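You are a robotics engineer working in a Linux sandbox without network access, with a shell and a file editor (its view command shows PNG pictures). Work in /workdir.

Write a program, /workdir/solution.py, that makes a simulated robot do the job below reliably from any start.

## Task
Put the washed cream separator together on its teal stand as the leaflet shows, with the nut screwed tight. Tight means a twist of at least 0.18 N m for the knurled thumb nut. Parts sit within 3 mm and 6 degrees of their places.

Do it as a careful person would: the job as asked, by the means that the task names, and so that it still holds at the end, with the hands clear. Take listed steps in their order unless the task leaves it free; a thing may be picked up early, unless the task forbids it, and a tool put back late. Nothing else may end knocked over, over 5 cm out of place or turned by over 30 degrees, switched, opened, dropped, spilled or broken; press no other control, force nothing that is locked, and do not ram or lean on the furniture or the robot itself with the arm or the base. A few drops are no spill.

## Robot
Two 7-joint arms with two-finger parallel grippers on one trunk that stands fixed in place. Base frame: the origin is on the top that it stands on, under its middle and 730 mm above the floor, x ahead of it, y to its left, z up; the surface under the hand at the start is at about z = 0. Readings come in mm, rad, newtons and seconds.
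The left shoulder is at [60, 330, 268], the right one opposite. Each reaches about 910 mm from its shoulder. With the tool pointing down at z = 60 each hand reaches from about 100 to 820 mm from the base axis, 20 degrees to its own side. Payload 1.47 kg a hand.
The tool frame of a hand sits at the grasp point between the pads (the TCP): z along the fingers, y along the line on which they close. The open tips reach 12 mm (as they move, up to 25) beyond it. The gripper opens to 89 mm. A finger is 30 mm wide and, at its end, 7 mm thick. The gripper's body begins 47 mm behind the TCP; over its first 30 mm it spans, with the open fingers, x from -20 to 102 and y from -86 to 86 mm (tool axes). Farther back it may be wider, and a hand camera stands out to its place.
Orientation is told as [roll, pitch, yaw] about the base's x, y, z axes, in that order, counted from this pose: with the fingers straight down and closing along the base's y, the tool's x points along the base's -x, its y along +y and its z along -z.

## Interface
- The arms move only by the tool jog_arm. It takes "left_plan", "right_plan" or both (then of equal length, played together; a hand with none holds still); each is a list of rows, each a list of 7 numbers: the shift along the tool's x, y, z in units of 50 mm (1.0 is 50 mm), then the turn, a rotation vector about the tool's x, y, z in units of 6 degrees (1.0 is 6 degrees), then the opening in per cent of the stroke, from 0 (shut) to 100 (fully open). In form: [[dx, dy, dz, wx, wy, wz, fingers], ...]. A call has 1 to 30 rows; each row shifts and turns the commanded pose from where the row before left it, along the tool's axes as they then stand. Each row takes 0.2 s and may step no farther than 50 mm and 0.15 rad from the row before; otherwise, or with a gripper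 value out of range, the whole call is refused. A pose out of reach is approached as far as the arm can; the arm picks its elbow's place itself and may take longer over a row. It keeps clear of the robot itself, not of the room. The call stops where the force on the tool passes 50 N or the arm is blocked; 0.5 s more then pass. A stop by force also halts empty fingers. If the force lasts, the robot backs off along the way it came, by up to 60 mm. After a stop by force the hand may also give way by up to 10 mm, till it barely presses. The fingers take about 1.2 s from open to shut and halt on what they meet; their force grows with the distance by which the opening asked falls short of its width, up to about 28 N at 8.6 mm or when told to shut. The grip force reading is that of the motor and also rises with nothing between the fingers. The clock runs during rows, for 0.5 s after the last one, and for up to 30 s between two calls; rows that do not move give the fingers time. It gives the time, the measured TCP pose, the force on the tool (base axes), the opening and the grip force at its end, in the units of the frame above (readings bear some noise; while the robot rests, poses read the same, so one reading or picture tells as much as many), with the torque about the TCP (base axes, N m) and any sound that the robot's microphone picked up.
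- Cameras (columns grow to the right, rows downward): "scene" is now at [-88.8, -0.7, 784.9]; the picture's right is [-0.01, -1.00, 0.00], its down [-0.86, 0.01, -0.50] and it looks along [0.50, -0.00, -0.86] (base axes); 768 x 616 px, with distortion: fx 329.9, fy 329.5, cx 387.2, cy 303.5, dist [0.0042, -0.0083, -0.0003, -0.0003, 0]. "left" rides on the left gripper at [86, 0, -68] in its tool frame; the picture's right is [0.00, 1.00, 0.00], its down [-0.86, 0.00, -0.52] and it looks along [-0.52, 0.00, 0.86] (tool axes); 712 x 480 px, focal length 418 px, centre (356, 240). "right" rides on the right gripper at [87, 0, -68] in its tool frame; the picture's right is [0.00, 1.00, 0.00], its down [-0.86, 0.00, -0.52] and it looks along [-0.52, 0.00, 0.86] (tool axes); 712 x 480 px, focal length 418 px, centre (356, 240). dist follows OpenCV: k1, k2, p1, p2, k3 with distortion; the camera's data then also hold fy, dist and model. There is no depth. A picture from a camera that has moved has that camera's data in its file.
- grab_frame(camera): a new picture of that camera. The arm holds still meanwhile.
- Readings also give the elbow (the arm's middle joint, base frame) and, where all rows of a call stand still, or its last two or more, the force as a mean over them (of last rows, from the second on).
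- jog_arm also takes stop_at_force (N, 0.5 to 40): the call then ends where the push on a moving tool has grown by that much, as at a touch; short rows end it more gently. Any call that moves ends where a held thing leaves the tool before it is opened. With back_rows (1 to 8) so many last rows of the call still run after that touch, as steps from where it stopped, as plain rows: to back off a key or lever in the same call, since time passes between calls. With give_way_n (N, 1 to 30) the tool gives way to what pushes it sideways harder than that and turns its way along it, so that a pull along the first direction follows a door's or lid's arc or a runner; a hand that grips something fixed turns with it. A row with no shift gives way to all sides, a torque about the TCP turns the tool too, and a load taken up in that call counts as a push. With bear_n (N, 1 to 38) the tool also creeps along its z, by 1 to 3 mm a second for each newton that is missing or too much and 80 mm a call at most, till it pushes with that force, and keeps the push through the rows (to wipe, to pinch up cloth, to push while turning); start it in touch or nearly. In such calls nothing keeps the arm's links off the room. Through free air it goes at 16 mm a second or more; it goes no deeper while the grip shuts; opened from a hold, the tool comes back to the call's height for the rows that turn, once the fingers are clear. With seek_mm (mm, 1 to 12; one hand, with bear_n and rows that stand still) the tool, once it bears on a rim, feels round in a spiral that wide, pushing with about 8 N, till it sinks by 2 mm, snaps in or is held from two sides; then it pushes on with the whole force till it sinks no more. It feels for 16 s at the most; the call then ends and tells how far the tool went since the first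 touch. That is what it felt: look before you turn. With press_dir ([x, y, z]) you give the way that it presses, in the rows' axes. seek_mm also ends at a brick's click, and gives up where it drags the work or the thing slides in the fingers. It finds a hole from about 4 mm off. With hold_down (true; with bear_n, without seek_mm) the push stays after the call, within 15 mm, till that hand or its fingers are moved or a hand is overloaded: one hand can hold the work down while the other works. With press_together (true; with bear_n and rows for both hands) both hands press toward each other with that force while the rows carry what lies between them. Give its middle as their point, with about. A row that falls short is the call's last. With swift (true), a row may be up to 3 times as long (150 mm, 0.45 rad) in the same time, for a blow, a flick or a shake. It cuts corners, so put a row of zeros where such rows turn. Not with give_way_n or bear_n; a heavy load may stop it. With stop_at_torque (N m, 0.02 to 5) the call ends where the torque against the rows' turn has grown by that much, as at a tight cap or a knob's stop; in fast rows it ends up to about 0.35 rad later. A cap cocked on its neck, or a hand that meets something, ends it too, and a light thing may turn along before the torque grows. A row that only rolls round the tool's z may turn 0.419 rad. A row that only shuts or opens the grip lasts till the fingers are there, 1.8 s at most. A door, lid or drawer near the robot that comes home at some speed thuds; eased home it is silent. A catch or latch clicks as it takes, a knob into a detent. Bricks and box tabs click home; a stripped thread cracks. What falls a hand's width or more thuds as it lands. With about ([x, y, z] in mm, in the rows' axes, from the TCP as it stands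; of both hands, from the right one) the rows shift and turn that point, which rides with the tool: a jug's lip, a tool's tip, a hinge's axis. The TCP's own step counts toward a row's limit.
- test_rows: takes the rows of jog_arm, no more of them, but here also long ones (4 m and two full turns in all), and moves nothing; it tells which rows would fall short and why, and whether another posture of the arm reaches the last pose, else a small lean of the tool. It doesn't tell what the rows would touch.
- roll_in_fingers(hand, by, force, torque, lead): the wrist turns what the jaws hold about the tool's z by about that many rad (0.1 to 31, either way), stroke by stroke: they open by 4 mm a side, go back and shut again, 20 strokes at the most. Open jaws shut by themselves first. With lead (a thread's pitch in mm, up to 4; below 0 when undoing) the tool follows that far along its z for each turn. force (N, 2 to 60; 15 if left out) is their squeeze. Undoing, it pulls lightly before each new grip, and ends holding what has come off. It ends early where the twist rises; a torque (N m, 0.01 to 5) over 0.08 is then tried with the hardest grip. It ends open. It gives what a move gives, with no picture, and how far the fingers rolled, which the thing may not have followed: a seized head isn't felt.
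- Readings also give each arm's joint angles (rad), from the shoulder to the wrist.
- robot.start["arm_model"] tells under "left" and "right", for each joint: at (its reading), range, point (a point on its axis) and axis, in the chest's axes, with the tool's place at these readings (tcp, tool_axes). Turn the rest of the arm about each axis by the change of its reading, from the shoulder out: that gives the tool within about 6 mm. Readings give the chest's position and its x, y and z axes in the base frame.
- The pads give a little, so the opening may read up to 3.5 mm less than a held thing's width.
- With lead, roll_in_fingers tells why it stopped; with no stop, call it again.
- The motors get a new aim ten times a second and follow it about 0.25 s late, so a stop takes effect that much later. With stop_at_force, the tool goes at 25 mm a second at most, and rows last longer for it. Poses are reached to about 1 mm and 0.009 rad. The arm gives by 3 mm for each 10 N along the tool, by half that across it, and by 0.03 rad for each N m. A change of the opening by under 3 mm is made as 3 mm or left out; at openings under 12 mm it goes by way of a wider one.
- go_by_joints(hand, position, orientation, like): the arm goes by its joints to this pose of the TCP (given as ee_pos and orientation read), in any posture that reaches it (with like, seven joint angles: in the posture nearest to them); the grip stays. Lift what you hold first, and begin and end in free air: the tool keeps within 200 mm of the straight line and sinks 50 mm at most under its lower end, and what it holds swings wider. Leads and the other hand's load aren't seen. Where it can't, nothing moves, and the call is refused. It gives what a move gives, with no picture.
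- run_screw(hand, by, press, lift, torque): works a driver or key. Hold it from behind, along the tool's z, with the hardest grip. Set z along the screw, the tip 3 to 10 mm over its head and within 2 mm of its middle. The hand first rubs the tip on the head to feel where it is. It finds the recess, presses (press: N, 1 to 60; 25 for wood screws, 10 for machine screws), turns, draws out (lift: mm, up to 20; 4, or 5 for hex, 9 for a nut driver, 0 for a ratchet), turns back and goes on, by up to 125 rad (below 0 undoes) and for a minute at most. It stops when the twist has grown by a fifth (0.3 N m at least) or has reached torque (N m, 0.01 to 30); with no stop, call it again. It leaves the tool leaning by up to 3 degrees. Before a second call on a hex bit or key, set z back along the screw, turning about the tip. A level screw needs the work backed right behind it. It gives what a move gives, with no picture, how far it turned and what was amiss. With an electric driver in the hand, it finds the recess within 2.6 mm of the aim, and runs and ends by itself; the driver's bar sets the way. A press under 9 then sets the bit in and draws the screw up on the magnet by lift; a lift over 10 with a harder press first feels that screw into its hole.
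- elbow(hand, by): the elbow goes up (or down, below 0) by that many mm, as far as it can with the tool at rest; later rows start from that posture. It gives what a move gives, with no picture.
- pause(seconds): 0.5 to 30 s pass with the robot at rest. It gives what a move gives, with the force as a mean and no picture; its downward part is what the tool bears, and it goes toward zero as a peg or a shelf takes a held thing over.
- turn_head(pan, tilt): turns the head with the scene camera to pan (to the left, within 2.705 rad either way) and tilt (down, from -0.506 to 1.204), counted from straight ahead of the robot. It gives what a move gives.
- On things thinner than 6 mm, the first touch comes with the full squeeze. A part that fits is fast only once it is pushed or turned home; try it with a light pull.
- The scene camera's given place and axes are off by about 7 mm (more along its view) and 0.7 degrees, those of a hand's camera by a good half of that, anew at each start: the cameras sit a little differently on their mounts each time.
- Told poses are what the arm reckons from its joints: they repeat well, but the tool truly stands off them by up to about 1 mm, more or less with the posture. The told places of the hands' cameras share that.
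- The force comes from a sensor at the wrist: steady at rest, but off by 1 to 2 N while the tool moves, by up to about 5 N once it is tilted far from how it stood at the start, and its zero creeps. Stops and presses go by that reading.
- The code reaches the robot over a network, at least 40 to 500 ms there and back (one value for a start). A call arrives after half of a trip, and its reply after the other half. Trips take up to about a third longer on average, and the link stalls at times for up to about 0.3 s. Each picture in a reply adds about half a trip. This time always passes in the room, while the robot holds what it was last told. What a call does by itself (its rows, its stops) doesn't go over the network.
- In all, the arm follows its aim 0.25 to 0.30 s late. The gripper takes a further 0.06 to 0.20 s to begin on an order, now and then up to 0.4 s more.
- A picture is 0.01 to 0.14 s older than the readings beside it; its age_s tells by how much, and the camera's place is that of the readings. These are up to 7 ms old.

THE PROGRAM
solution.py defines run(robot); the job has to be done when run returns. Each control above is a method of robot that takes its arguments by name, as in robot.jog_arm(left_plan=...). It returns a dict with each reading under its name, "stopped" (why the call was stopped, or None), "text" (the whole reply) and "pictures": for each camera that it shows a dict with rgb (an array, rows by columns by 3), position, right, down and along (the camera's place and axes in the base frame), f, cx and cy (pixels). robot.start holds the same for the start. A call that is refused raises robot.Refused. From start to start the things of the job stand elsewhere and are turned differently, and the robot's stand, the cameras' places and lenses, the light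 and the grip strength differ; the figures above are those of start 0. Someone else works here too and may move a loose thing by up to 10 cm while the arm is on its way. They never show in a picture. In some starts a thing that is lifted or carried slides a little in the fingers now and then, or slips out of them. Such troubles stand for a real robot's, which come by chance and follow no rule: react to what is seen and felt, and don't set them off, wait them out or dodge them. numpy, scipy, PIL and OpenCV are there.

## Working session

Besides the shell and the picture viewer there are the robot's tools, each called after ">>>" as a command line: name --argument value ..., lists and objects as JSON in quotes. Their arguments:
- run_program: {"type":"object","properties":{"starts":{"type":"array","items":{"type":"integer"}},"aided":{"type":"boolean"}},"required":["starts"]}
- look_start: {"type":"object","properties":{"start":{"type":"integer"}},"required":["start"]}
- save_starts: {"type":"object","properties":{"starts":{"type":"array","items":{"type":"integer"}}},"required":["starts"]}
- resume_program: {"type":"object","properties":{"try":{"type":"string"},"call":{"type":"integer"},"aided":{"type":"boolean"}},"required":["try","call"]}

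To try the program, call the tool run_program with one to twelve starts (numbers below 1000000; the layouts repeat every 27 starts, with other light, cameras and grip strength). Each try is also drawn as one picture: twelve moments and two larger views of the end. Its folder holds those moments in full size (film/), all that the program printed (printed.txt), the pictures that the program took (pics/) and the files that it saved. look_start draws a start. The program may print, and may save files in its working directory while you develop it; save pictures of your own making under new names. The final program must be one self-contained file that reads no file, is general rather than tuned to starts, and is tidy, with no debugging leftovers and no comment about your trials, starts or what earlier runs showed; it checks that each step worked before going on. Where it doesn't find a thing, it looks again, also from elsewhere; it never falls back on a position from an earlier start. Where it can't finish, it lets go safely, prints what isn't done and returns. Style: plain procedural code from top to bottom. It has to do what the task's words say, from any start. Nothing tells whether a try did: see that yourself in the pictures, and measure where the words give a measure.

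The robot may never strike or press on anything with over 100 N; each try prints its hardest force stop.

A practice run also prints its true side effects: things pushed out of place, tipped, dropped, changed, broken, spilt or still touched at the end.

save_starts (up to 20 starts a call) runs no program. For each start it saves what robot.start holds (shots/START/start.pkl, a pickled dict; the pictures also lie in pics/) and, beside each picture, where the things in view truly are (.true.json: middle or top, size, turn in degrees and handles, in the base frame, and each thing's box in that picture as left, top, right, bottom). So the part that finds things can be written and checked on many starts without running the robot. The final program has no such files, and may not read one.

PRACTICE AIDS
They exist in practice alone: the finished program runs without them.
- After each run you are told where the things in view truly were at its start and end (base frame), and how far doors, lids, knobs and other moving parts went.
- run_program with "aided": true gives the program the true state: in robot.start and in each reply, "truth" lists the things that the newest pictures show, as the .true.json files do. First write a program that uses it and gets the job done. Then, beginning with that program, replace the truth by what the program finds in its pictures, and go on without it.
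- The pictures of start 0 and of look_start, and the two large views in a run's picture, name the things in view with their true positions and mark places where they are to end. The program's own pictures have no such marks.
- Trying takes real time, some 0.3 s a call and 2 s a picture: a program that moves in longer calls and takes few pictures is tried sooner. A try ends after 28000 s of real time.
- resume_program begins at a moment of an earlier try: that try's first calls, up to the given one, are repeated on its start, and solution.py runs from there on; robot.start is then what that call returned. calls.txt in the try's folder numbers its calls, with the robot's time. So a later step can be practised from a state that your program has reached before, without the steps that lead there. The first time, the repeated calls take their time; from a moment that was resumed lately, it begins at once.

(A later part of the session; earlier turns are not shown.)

```bash
cd /workdir; python dev/sum.py 6
```

```text
>> 035_start1
   calibrate [-6.18, 4.56, 1.86, -0.44, 0.56, -0.47] <424.2 -70.7 12.0 t0.0 y0.0>
  20 seal 88: v14 v0.83 t37.5 t125.0 OK [0.87 [-0.72, 0.66, 0.11] 1.84] T[424,-70,102] z[100,103] t0 y-159
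  61 distributor 91: v0.71 h<-1.4 -0.0 50.6 t2.3 0.65 t153.8 OK [0.68 [0.16, -0.07, -0.04] 0.60] T[424,-71,126] z[103,149] t0 y135 calibrate [1.36, 0.19, 9.83, -0.23, -0.13, -0.34] <424.1 -70.3 12.0 t0.0 y0.0> read_switch <424.1 -70.3 12.0 t0.0 y135.8>
  110 END left 17 clock 214.70 wall 319 cpu 44:
>> 035_start15
   calibrate [0.22, -1.21, -9.09, -0.43, -0.2, 0.16] <465.8 -107.1 12.0 t0.0 y0.0>
  19 seal 88: v14 v0.80 t37.3 t125.0 OK [0.79 [1.05, 1.08, 1.16] 0.74] T[466,-106,102] z[100,103] t0 y-172
  60 distributor 91: v0.66 h<-5.8 0.3 50.5 t9.7 0.61 t153.6 OK [0.65 [0.34, -0.26, 0.41] 0.54] T[466,-107,126] z[103,149] t0 y136 calibrate [-0.84, -1.09, 4.94, -0.15, -0.34, -0.4] <465.9 -107.0 12.0 t0.0 y0.0> read_switch <465.9 -107.0 12.0 t0.0 y136.5>
  109 END left 17 clock 201.40 wall 301 cpu 44:
>> 035_start2
   calibrate [1.82, 0.44, -2.62, 0.11, -0.07, 0.24] <441.5 -87.0 12.0 t0.0 y0.0>
  20 seal 88: v14 v0.88 t38.5 t126.2 OK [0.89 [1.04, 0.1, 1.6] 1.62] T[441,-87,102] z[100,103] t0 y-168
  61 distributor 91: v0.66 h<-1.4 -0.0 49.7 t3.1 0.69 t152.3 OK [0.71 [-1.61, -0.01, -2.29] 0.37] T[440,-87,126] z[103,149] t0 y132 calibrate [0.45, -0.57, -3.28, 0.52, -0.03, 0.53] <439.5 -87.2 12.0 t0.0 y0.0> read_switch <439.5 -87.2 12.0 t0.0 y132.5>
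  110 END left 17 clock 217.60 wall 323 cpu 44:
>> 035_start20
   calibrate [4.27, -2.9, -3.84, 0.16, 0.25, -0.2] <432.4 -80.2 12.0 t0.0 y0.0>
  19 seal 88: v13 v0.82 t37.0 t124.6 OK [0.91 [0.03, 0.27, 0.42] 0.63] T[432,-80,102] z[100,103] t0 y-165
  60 distributor 91: v0.67 h<-2.8 -0.1 49.9 t4.5 0.68 t153.3 OK [0.67 [-0.8, 0.09, -2.26] 0.61] T[433,-80,126] z[103,149] t0 y137 calibrate [3.35, 3.95, -1.46, 0.05, -0.24, 0.18] <432.6 -79.5 12.0 t0.0 y0.0>
  108 END left 17 clock 252.10 wall 366 cpu 47:
>> 035_start26
   calibrate [0.66, 1.84, -3.07, -0.12, 0.15, -0.35] <435.0 -61.5 12.0 t0.0 y0.0>
  20 seal 88: v14 v0.88 t36.6 t124.4 OK [0.87 [0.06, 1.09, 0.45] 0.24] T[434,-61,102] z[100,103] t0 y-159
  61 distributor 91: v0.66 h<-2.7 -0.0 50.7 t4.3 0.61 t153.8 OK [0.70 [-0.02, 0.19, -1.2] 0.47] T[435,-61,126] z[103,149] t0 y133 calibrate [-4.01, -3.67, 2.5, 0.08, 0.33, -0.95] <433.6 -61.9 12.0 t0.0 y0.0>
  109 END left 17 clock 254.80 wall 371 cpu 45:
>> 035_start9
   calibrate [-0.34, -2.62, -6.94, 0.2, -0.2, -0.02] <443.9 -74.7 12.0 t0.0 y0.0>
  20 seal 88: v14 v0.81 t37.2 t124.9 OK [0.78 [0.01, 1.18, 0.3] 1.57] T[444,-74,102] z[100,103] t0 y-161
  61 distributor 91: v0.65 h<-4.0 0.0 50.4 t6.3 0.64 t217.2 !75[jog_ <443.0 -75.2 162.2 t5.0 y-159.8> bear_n seek_mm the right tool went since the first touch: [-0.4, -0.1, -] t160.9 OK [0.67 [0.05, 0.85, 0.26] 0.28] T[444,-75,126] z[103,149] t0 y135 calibrate [-1.18, -1.69, 5.4, -0.37, -0.1, -0.22] <444.4 -74.2 12.0 t0.0 y0.0> read_switch <444.4 -74.2 12.0 t0.0 y135.7>
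  112 END left 17 clock 239.90 wall 366 cpu 46:
```

```bash
cd /workdir; wc -l src/*; cat src/a_head.py src/b_geometry.py
```

```text
   80 src/a_head.py
   70 src/b_geometry.py
  233 src/c_vision.py
  108 src/d_motion.py
  222 src/e_find.py
  196 src/f_steps.py
   61 src/z_dev.py
  970 total
"""Puts the cream separator together on its stand, in the order of the leaflet.

Lengths are in mm and angles in degrees. A pose is a position and a matrix of axes; the pose of a
part is that of the middle of its foot. A model is a list of (shape, height of its foot).
"""
from itertools import permutations, product

import cv2
import numpy as np
from scipy.optimize import least_squares
from scipy.spatial.transform import Rotation

UP = np.array([0.0, 0.0, 1.0])
FINGERS_DOWN = np.diag([-1.0, 1.0, -1.0])
BOARD = 12.0

# Round shapes: half of the cross-section, as (radius, height).
PROFILES = {
    "stand": [(68, 2), (58, 65), (51.2, 71.6)],
    "collar": [(51.2, 71.6), (51.2, 89.7), (46.8, 89.2), (46.8, 71.4)],
    "spindle": [(32, 79), (32.2, 87.7), (23, 88), (23.1, 90.8), (5.9, 90.8), (5.9, 157), (5.2, 167), (0, 167)],
    "seal": [(29.5, 0), (29.5, 3), (25.3, 3), (25.3, 0)],
    "peg": [(23, -14), (23, 4.5), (0, 4.5)],
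    "distributor": [(25, 0), (25, 3.2), (11.7, 13.2), (9.5, 15), (9.5, 45.5), (6.6, 46.4), (6.6, 0)],
    "disc": [(26, 0), (13.4, 13.3), (10.1, 13.3)],
    "parting disc": [(26, 0), (13.5, 13.6), (13.3, 27.2), (10.1, 28.3), (10.1, 12.7)],
    "hood": [(30.6, 0), (30.5, 36.1), (17.2, 49.8), (17.3, 65.2), (6.5, 65.2), (6.5, 57)],
    "nut": [(15, 0), (15, 12), (5.8, 12), (5.8, 0)],
    "skim pan": [(51.1, 6), (51.1, 57.8), (46.8, 57.2), (46.8, 33), (20.7, 58)],
    "cream pan": [(51.1, 6), (51.1, 35.8), (46.8, 35.2), (46.8, 8), (20.6, 25.6)],
    "float chamber": [(51.1, 6), (51.1, 39.9), (46.8, 39.2), (46.8, 9), (3.7, 9)],
    "float": [(28, 2), (27.8, 14), (26, 16), (0, 16)],
    "tank": [(51, 6), (70, 28), (73, 78), (74.7, 78), (75, 81.3), (69.7, 81.3), (67, 29), (46, 9), (11, 9),
             (11, 28), (6.6, 27), (6.6, 9)],
    "tap": [(0, 0), (4.2, 0), (5.5, 20), (5.5, 80)],
    "holder": [(13, 0), (13, 23.7), (7.3, 23.7)],
}
# Square shapes: the middle, the half sizes and the pitch of each box.
BOXES = {
    "switch": [((-5, -66, 30), (4.5, 3, 5), 0)],
    "cross": [((0, 0, -7), (33, 3, 7), 0), ((0, 0, -7), (3, 33, 7), 0)],
    "skim spout": [((81, 0, 35), (30.5, 10.5, 6), 6)],
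    "cream spout": [((81, 0, 13), (30.5, 10.5, 6), 6)],
    "handle": [((13, 0, 87), (21, 5, 7), 0)],
}
# Hues, as the shares of red, green and blue.
RED, BRASS, WOOD = (0.6, 0.22, 0.18), (0.51, 0.37, 0.12), (0.47, 0.33, 0.2)
TEAL, BLUE, YELLOW = (0.2, 0.4, 0.4), (0.19, 0.33, 0.48), (0.5, 0.39, 0.11)
STEEL, IVORY = (0.335, 0.335, 0.33), (0.365, 0.345, 0.29)
HUES = {"stand": TEAL, "collar": IVORY, "spindle": STEEL, "switch": RED, "seal": RED, "peg": WOOD,
        "cross": WOOD, "distributor": IVORY, "disc": STEEL, "parting disc": BRASS, "hood": STEEL, "nut": BRASS,
        "skim pan": BLUE, "skim spout": BLUE, "cream pan": YELLOW, "cream spout": YELLOW,
        "float chamber": IVORY, "float": RED, "tank": IVORY, "tap": RED, "handle": RED, "holder": WOOD}
STAND = [("stand", 0), ("collar", 0), ("spindle", 0)]

# The leaflet's steps: each part, and the height of its foot over that of the stand.
STEPS = [("seal", 88), ("distributor", 91), *[("disc", 95.5 + 3 * k) for k in range(8)], ("parting disc", 119.5),
         ("hood", 91), ("nut", 156), ("skim pan", 84), ("cream pan", 136), ("float chamber", 166),
         ("float", 175), ("tank", 200), ("tap", 209)]
# What sticks out from a part, and its bearing in the leaflet, where the stand's switch is at -90.
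POINTERS = {"skim pan": ("skim spout", 215), "cream pan": ("cream spout", -20), "tap": ("handle", 0)}
# For each part: the hand, the height at which it waits, and its grip: how far from the axis, how high,
# the width there, and the opening with which the fingers come.
PARTS = {
    "seal": dict(hand="right", rest=26, out=25, high=7, width=9, wide=20),
    "distributor": dict(hand="right", rest=BOARD, out=0, high=33, width=19, wide=40),
    "disc": dict(hand="right", rest=29.8, out=0, high=-1, width=52, wide=66),
    "parting disc": dict(hand="right", rest=30, out=0, high=23, width=26, wide=44),
    "hood": dict(hand="right", rest=BOARD, out=0, high=59, width=34, wide=52),
    "nut": dict(hand="right", rest=BOARD, out=0, high=10, width=30, wide=48),
    "skim pan": dict(hand="left", rest=BOARD, out=47.7, high=57, width=6, wide=16),
    "cream pan": dict(hand="left", rest=BOARD, out=47.7, high=31, width=6, wide=16),
    "float chamber": dict(hand="left", rest=BOARD, out=47.7, high=33, width=6, wide=18),
    "float": dict(hand="left", rest=BOARD, out=0, high=11, width=56, wide=72),
    "tank": dict(hand="left", rest=BOARD, out=71, high=70, width=7, wide=22),
    "tap": dict(hand="left", rest=BOARD, out=12, high=89, width=10, wide=26),
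}
# The bearings from the stand in which each hand looks for parts, round after round.
LOOKOUTS = {"right": [(-55, -25, 15), (-70, -40, -10, 30, 70), (-55, -25, 15)],
            "left": [(75, 115, 150), (40, 95, 135, 175), (75, 115, 150)]}

state = {}


# ---------------------------------------------------------------- geometry

def unit(vectors):
    return vectors / (np.linalg.norm(vectors, axis=-1, keepdims=True) + 1e-12)


def toward(angle):
    """The level direction with this bearing."""
    angle = np.radians(angle)
    return np.stack([np.cos(angle), np.sin(angle), 0 * angle], -1)


def bearing(vector):
    return np.degrees(np.arctan2(vector[1], vector[0]))


def wrapped(angle):
    return (angle + 180) % 360 - 180


def apart(first, second):
    """The level distance between two points."""
    return np.hypot(first[0] - second[0], first[1] - second[1])


def at_height(point, height):
    return np.array([point[0], point[1], height], float)


def turn(vector):
    return cv2.Rodrigues(np.radians(np.array(vector, float)))[0]


def leaning(direction, angle):
    """The turn that tips an upright thing toward a bearing."""
    return turn(angle * toward(direction + 90))


def tilt_of(pose):
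    return np.degrees(np.arccos(np.clip(pose[1][2, 2], -1, 1)))


def pointing_down(yaw):
    return turn(yaw * UP) @ FINGERS_DOWN


def placed(pose, points):
    return pose[0] + points @ pose[1].T


def chained(first, second):
    return placed(first, second[0]), first[1] @ second[1]


def inverse(pose):
    return -pose[0] @ pose[1], pose[1].T


def nudged(pose, change):
    """The pose, shifted along and turned about its own axes."""
    return chained(pose, (np.array(change[:3], float), turn(change[3:])))


def finger_reach(width):
    """How far the fingertips stand beyond the TCP at this opening."""
    return np.sqrt(55 ** 2 - (width / 2 - 9) ** 2) - 30
```

```bash
cd /workdir; cat src/c_vision.py src/d_motion.py
```

```text
# ---------------------------------------------------------------- pictures

def make_view(camera, picture):
    """Prepares a picture: its smoothed colours, their hues and the directions of its edges."""
    rgb = cv2.GaussianBlur(np.asarray(picture["rgb"], np.float32), (0, 0), 0.8)
    shade = np.log(rgb + 25)
    slope = (cv2.Sobel(shade, -1, 1, 0) + 1j * cv2.Sobel(shade, -1, 0, 1)) / 8
    axes = Rotation.from_matrix([picture["right"], picture["down"], picture["along"]]).as_matrix().T
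    return {"camera": camera, "pose": (np.array(picture["position"], float), axes), "rgb": rgb,
            "focal": picture["f"], "centre": picture["cx"] - 0.5 + 1j * (picture["cy"] - 0.5),
            "edges": (slope ** 2).sum(2) / ((abs(slope) ** 2).sum(2) + 0.0012),
            "hues": (rgb + 2) / (rgb + 2).sum(2, keepdims=True), "glare": rgb.max(2) > 245,
            "free": np.pad(np.full(np.subtract(rgb.shape[:2], 6), 2000, np.float32), 3)}


def camera_pose(view, change=0.0):
    return nudged(view["pose"], state["mount"][view["camera"]] + change)


def project(view, points, change=0.0):
    """The pixels of points, as complex numbers: column + i row."""
    eye, axes = camera_pose(view, change)
    local = (points - eye) @ axes
    return (local[..., 0] + 1j * local[..., 1]) / np.maximum(local[..., 2], 1) * view["focal"] + view["centre"]


def depth(view, points):
    eye, axes = camera_pose(view)
    return points @ axes[:, 2] - eye @ axes[:, 2]


def covered(view, corners):
    """The view without all that lies behind the body with these corners."""
    pixels = project(view, corners)
    hull = cv2.convexHull(np.int32(np.c_[pixels.real, pixels.imag]))
    body = cv2.fillConvexPoly(np.full_like(view["free"], 2000), hull, float(depth(view, corners).mean()))
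    return {**view, "free": np.minimum(view["free"], body)}


def without_fingers(view, tool, width):
    tip, pad = finger_reach(width), width / 2
    for side in (-1, 1):
        for inner, outer, front, back in ((-1, 14, 1, -38), (-6, 38, -36, -65)):
            corners = product((-16, 16), (side * (pad + inner), side * (pad + outer)), (tip + front, tip + back))
            view = covered(view, placed(tool, np.array(list(corners))))
    return view


def look(camera):
    view = make_view(camera, command("grab_frame", camera=camera)["pictures"][camera])
    return view if camera == "scene" else without_fingers(view, tool_pose(camera), opening(camera))


def pixels_of(view, points):
    """The rows and columns of points, and which of them are in the picture and not covered."""
    pixels, (rows, columns) = project(view, points) + 0.5 + 0.5j, view["free"].shape
    index = np.clip(pixels.imag, 0, rows - 1).astype(int), np.clip(pixels.real, 0, columns - 1).astype(int)
    return index, abs(depth(view, points)) < view["free"][index]


# ---------------------------------------------------------------- what a model looks like

def walls_of(model):
    """The straight pieces of the cross-sections, each as two radii and heights."""
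    walls = [(r0, h0 + foot, r1, h1 + foot) for shape, foot in model if shape in PROFILES
             for (r0, h0), (r1, h1) in zip(PROFILES[shape], PROFILES[shape][1:])]
    return np.array(walls, float).reshape(-1, 4)


def radius_of(model):
    return walls_of(model)[:, ::2].max()


def rims(model):
    """Points on all circles of a model."""
    return np.vstack([radius * toward(np.arange(0, 360, 15)) + height * UP
                      for radius, height in walls_of(model).reshape(-1, 2)])


def faces_of(model, eye):
    """The faces of the boxes that are turned to the eye, each as its middle and two half sides."""
    faces = []
    for shape, foot in model:
        for middle, halves, pitch in BOXES.get(shape, []):
            for (out, first, second), side in product(permutations((turn((0, pitch, 0)) * halves).T), (-1, 1)):
                centre = middle + foot * UP + side * out
                if side * out @ (eye - centre) > 0:
                    faces.append((centre, first, second))
    return faces


def unhidden(model, points, eye):
    """Tells which points the round walls of a model leave in view of the eye."""
    r0, h0, r1, h1 = walls_of(model).T[..., None]
    h1 = h1 + 0.01 * (h1 == h0)
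    flare = (r1 - r0) / (h1 - h0)
    (x, y, z), (dx, dy, dz) = points.T, unit(eye - points).T
    radius = r0 + flare * (z - h0)
    a = dx ** 2 + dy ** 2 - (flare * dz) ** 2 + 1e-12
    b = x * dx + y * dy - radius * flare * dz
    square = b ** 2 - a * (x ** 2 + y ** 2 - radius ** 2)
    seen = np.ones(len(points), bool)
    for sign in (-1, 1):
        way = (sign * np.sqrt(abs(square)) - b) / a
        height = z + way * dz
        seen &= ~((square > 0) & (way > 0.8) & ((height - h0) * (height - h1) <= 0)).any(0)
    return seen


def outline(model, eye, spacing, among):
    """Points on the edges that a model shows to the eye, and the directions of the edges there."""
    walls, points, tangents = walls_of(model), [], []
    for radius, height in np.unique(walls.reshape(-1, 2), axis=0):
        angles = np.linspace(0, 360, int(30 * radius ** 0.5 / spacing), endpoint=False)
        points.append(radius * toward(angles) + height * UP)
        tangents.append(toward(angles + 90))
    lines = [(centre + side * first - second, centre + side * first + second)
             for centre, first, second in faces_of(model, eye) for side in (-1, 1)]
    for r0, h0, r1, h1 in walls[walls[:, 1] != walls[:, 3]]:
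        cosine = (r0 + (r1 - r0) * (eye[2] - h0) / (h1 - h0)) / (np.hypot(*eye[:2]) + 1e-6)
        for side in (-1, 1) if abs(cosine) < 1 else ():
            flank = toward(bearing(eye) + side * np.degrees(np.arccos(cosine)))
            lines.append((r0 * flank + h0 * UP, r1 * flank + h1 * UP))
    for first, last in lines:
        count = int(np.linalg.norm(last - first) / spacing)
        points.append(np.linspace(first, last, count + 2)[1:-1])
        tangents.append(np.tile(unit(last - first), (count, 1)))
    points, tangents = np.vstack(points), np.vstack(tangents)
    seen = unhidden([*model, *among], points, eye)
    return points[seen], tangents[seen]


def skin(model, eye, among):
    """Points on the faces that a model shows to the eye, and their hues."""
    points, hues = [], []
    for piece in model:
        for r0, h0, r1, h1 in walls_of([piece]):
            count = int(np.sqrt(np.hypot(r1 - r0, h1 - h0) * (r0 + r1)) / 2) + 3
            points += list((r0 + r1) / 2 * toward(np.arange(count) * 360 / count) + (h0 + h1) / 2 * UP)
        points += [centre + share * first for centre, first, _ in faces_of([piece], eye) for share in (-0.6, 0.6)]
        hues += [HUES[piece[0]]] * (len(points) - len(hues))
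    seen = unhidden([*model, *among], np.array(points), eye)
    return np.array(points)[seen], np.array(hues)[seen]


# ---------------------------------------------------------------- matching models to pictures

def likeness(view, model, pose, shifts=np.zeros((1, 3)), among=()):
    """How well hues and edges agree with the model, from 0 to 1, for each shift of its pose."""
    eye = placed(inverse(pose), camera_pose(view)[0])
    points, hues = skin(model, eye, among)
    index, seen = pixels_of(view, placed(pose, points) + shifts[:, None])
    seen &= ~view["glare"][index]
    miss = np.linalg.norm(view["hues"][index] - hues, axis=2) / (0.07 + 0.2 * np.linalg.norm(hues - 1 / 3, axis=1))
    scores = (seen / (1 + miss ** 4)).sum(1) / np.maximum(seen.sum(1), 1)
    scores[scores < 0.25] = 0
    if scores.any():
        points, tangents = outline(model, eye, 4, among)
        index, seen = pixels_of(view, placed(pose, points) + shifts[scores > 0, None])
        agreement = (view["edges"][index] * edge_normals(view, pose, points, tangents).conj() ** 2).real
        scores[scores > 0] *= (agreement * seen).sum(1) / np.maximum(seen.sum(1), 0.6 * len(points) + 1)
    return scores


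def edge_normals(view, pose, points, tangents):
    along = project(view, placed(pose, points + 0.1 * tangents)) - project(view, placed(pose, points))
    return 1j * along / (abs(along) + 1e-9)


def grid(step, *reaches):
    """Shifts in steps, up to so far either way along x, y and z."""
    return np.array(list(product(*[np.arange(-reach, reach + step / 2, step) for reach in reaches])), float)


def best_match(views, model, poses, shifts=np.zeros((1, 3)), among=()):
    """The likeness and the pose of the best among all shifts of these poses."""
    scores = np.mean([[likeness(view, model, pose, shifts, among) for pose in poses] for view in views], 0)
    which, shift = np.unravel_index(scores.argmax(), scores.shape)
    return scores.max(), (poses[which][0] + shifts[shift], poses[which][1])


def paired_edges(view, model, pose, width, change, among):
    """Pairs points of the outline with edges of the picture within so many pixels."""
    points, tangents = outline(model, placed(inverse(pose), camera_pose(view, change)[0]), 2, among)
    normals = edge_normals(view, pose, points, tangents)
    offsets = np.arange(-width, width + 0.1, 0.2)
    across = project(view, placed(pose, points), change)[:, None] + normals[:, None] * offsets
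    before, after = [cv2.remap(view["rgb"], np.float32(side.real), np.float32(side.imag), cv2.INTER_CUBIC)
                     for side in (across - 0.6 * normals[:, None], across + 0.6 * normals[:, None])]
    contrast = np.linalg.norm(after - before, axis=2)
    peaks = contrast[:, 1:-1] * (contrast[:, 1:-1] >= np.maximum(contrast[:, :-2], contrast[:, 2:]))
    best, each = (np.sqrt(peaks) * np.exp(-(offsets[1:-1] / width) ** 2)).argmax(1), np.arange(len(points))
    good = pixels_of(view, placed(pose, points))[1] & (peaks[each, best] > 5)
    return points[good], normals[good], across[each, best + 1][good]


def refined(views, model, pose, spread, mount_spread=(0,) * 6, widths=(5, 3, 2, 2), among=()):
    """Fits a model to the edges in the views.

    The spreads tell how far its pose and the camera's mount may be off, along and about their own axes.
    """
    spreads, values = np.array([*spread, *mount_spread], float), np.zeros(12)
    free = np.flatnonzero(spreads)
    for width in widths:
        pairs = [paired_edges(view, model, nudged(pose, values[:6]), width, values[6:], among) for view in views]
        misses = np.array([
            np.concatenate([((project(view, placed(nudged(pose, trial[:6]), points), trial[6:]) - pixels)
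                             * normals.conj()).real for view, (points, normals, pixels) in zip(views, pairs)])
            for trial in [values, *(values + 0.01 * np.eye(12)[free])]])
        slopes, prior, step = (misses[1:] - misses[0]) / 0.01, 2 / spreads[free] ** 2, np.zeros(len(free))
        for _ in range(15):
            weighted = slopes / (1 + ((misses[0] + step @ slopes) * 5 / width) ** 2)
            step = -np.linalg.solve(weighted @ slopes.T + np.diag(prior),
                                    weighted @ misses[0] + prior * values[free])
        values[free] += step
    state["mount"][views[0]["camera"]] += values[6:]
    return nudged(pose, values[:6])


def sightings(views, model, height, middle, reach, step):
    """The places around a middle where an upright model seems to stand, as (likeness, pose), the best first."""
    found, shifts = [], grid(step, 15 * step, 15 * step, 0)
    tiles = at_height(middle, height) + grid(30 * step, reach, reach, 0)
    for view in views:
        near = pixels_of(view, tiles[:, None] + shifts[::30])[1].any(1)
        found += [best_match([view], model, [(tile, np.eye(3))], shifts)
                  for tile in tiles[near] if apart(tile, middle) <= reach]
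    found.sort(key=lambda entry: -entry[0])
    found, size = [entry for entry in found if entry[0] > 0.2], radius_of(model)
    return [(score, pose) for rank, (score, pose) in enumerate(found)
            if all(apart(pose[0], other[0]) > 1.5 * size for _, other in found[:rank])]


# ---------------------------------------------------------------- moving

def command(name, **arguments):
    reply = getattr(state["robot"], name)(**arguments)
    state["readings"].update(reply)
    return reply


def tool_pose(hand):
    axes = Rotation.from_euler("xyz", state["readings"][hand + "_orientation"]).as_matrix() @ FINGERS_DOWN
    return np.array(state["readings"][hand + "_ee_pos"], float), axes


def opening(hand):
    return state["readings"][hand + "_gripper_width"]


def shoulder(hand):
    return np.add(state["arms"][hand]["point"][0], state["readings"]["chest position"])


def easy_yaw(hand, point):
    """The yaw with which the wrist is in the middle of its range over a point."""
    return 180 + bearing(point - shoulder(hand))


def wrist_twist(hand, pose):
    return wrapped(bearing(-pose[1][:, 0]) - easy_yaw(hand, pose[0]))


def posture(hand, pose):
    """The joint angles that reach a pose with the elbow up, over the line from the shoulder to the wrist."""
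    arm = state["arms"][hand]
    usual = np.array([np.radians(bearing(pose[0] - shoulder(hand))) * arm["axis"][0][2], 0, 0, 1.8, 0, 1.2, 0])

    def misses(joints):
        link = np.array(state["readings"]["chest position"], float), np.eye(3)
        for angle, axis, point in zip(np.degrees(joints - arm["at"]), np.array(arm["axis"]), arm["point"]):
            link = chained(link, (point - turn(angle * axis) @ point, turn(angle * axis)))
        shift, axes = chained(inverse(pose), chained(link, (np.array(arm["tcp"]), np.transpose(arm["tool_axes"]))))
        return np.r_[shift, 200 * Rotation.from_matrix(axes).as_rotvec(), 0.01 * (joints - usual), joints[2]]

    low, high = np.transpose(arm["range"])
    return least_squares(misses, usual, bounds=(low + 0.05, high - 0.05), max_nfev=60).x.tolist()


def glide(hand, *poses, step=45, **options):
    """Moves the tool through the poses in straight lines. Tells whether it got there."""
    rows, start = [], state["aim"][hand]
    for before, after in zip((start, *poses), poses):
        shift, axes = chained(inverse(before), after)
        twist = Rotation.from_matrix(axes).as_rotvec(degrees=True)
        count = int(max(np.linalg.norm(shift) / step, np.linalg.norm(twist) / 8)) + 1
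        rows += [np.r_[shift @ turn(twist * k / count) / count / 50, twist / count / 6,
                       state["fingers"][hand]].tolist() for k in range(count)]
    state["aim"][hand] = poses[-1]
    for first in range(0, len(rows), 30):
        reply = command("jog_arm", **{hand + "_plan": rows[first:first + 30]}, **options)
        if "row's line" in (reply["stopped"] or ""):
            line = unit(poses[-1][0] - start[0])
            state["aim"][hand] = start[0] + line * ((tool_pose(hand)[0] - start[0]) @ line), poses[-1][1]
            return False
        if reply["stopped"] or "out of reach" in reply["text"]:
            state["aim"][hand] = tool_pose(hand)
            return not reply["stopped"] and np.linalg.norm(tool_pose(hand)[0] - poses[-1][0]) < 2
    return True


def feel(hand, pose, step=4, force=3):
    """Moves the tool gently till it touches something. Tells whether it got to the pose."""
    return glide(hand, pose, step=step, stop_at_force=force)


def set_fingers(hand, width):
    state["fingers"][hand] = min(width / 0.889, 100)
    glide(hand, state["aim"][hand])


def raised(pose, by):
    return pose[0] + by * UP, pose[1]


def backed(pose, by):
    return pose[0] - by * pose[1][:, 2], pose[1]


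def travel(hand, pose, height):
    """Takes the tool up to a height, across, and down to the pose."""
    if state["aim"][hand][0][2] < height - 1:
        glide(hand, raised(state["aim"][hand], height - state["aim"][hand][0][2]))
    here, above = state["aim"][hand], raised(pose, max(height - pose[0][2], 0))
    try:
        reply = command("go_by_joints", hand=hand, position=above[0].tolist(), like=posture(hand, above),
                        orientation=Rotation.from_matrix(above[1] @ FINGERS_DOWN).as_euler("xyz").tolist())
        state["aim"][hand] = tool_pose(hand) if reply["stopped"] else above
    except state["robot"].Refused:
        middle = (here[0] + above[0]) / 2
        yaw = easy_yaw(hand, middle) + (wrist_twist(hand, here) + wrist_twist(hand, above)) / 2
        glide(hand, (middle, pointing_down(yaw)), above, step=30)
    if np.linalg.norm(state["aim"][hand][0] - pose[0]) > 0.1:
        glide(hand, above, pose)


def park(hand):
    spot = at_height(shoulder(hand), 380) + (380, 0, 0)
    travel(hand, (spot, pointing_down(180)), 380)
```

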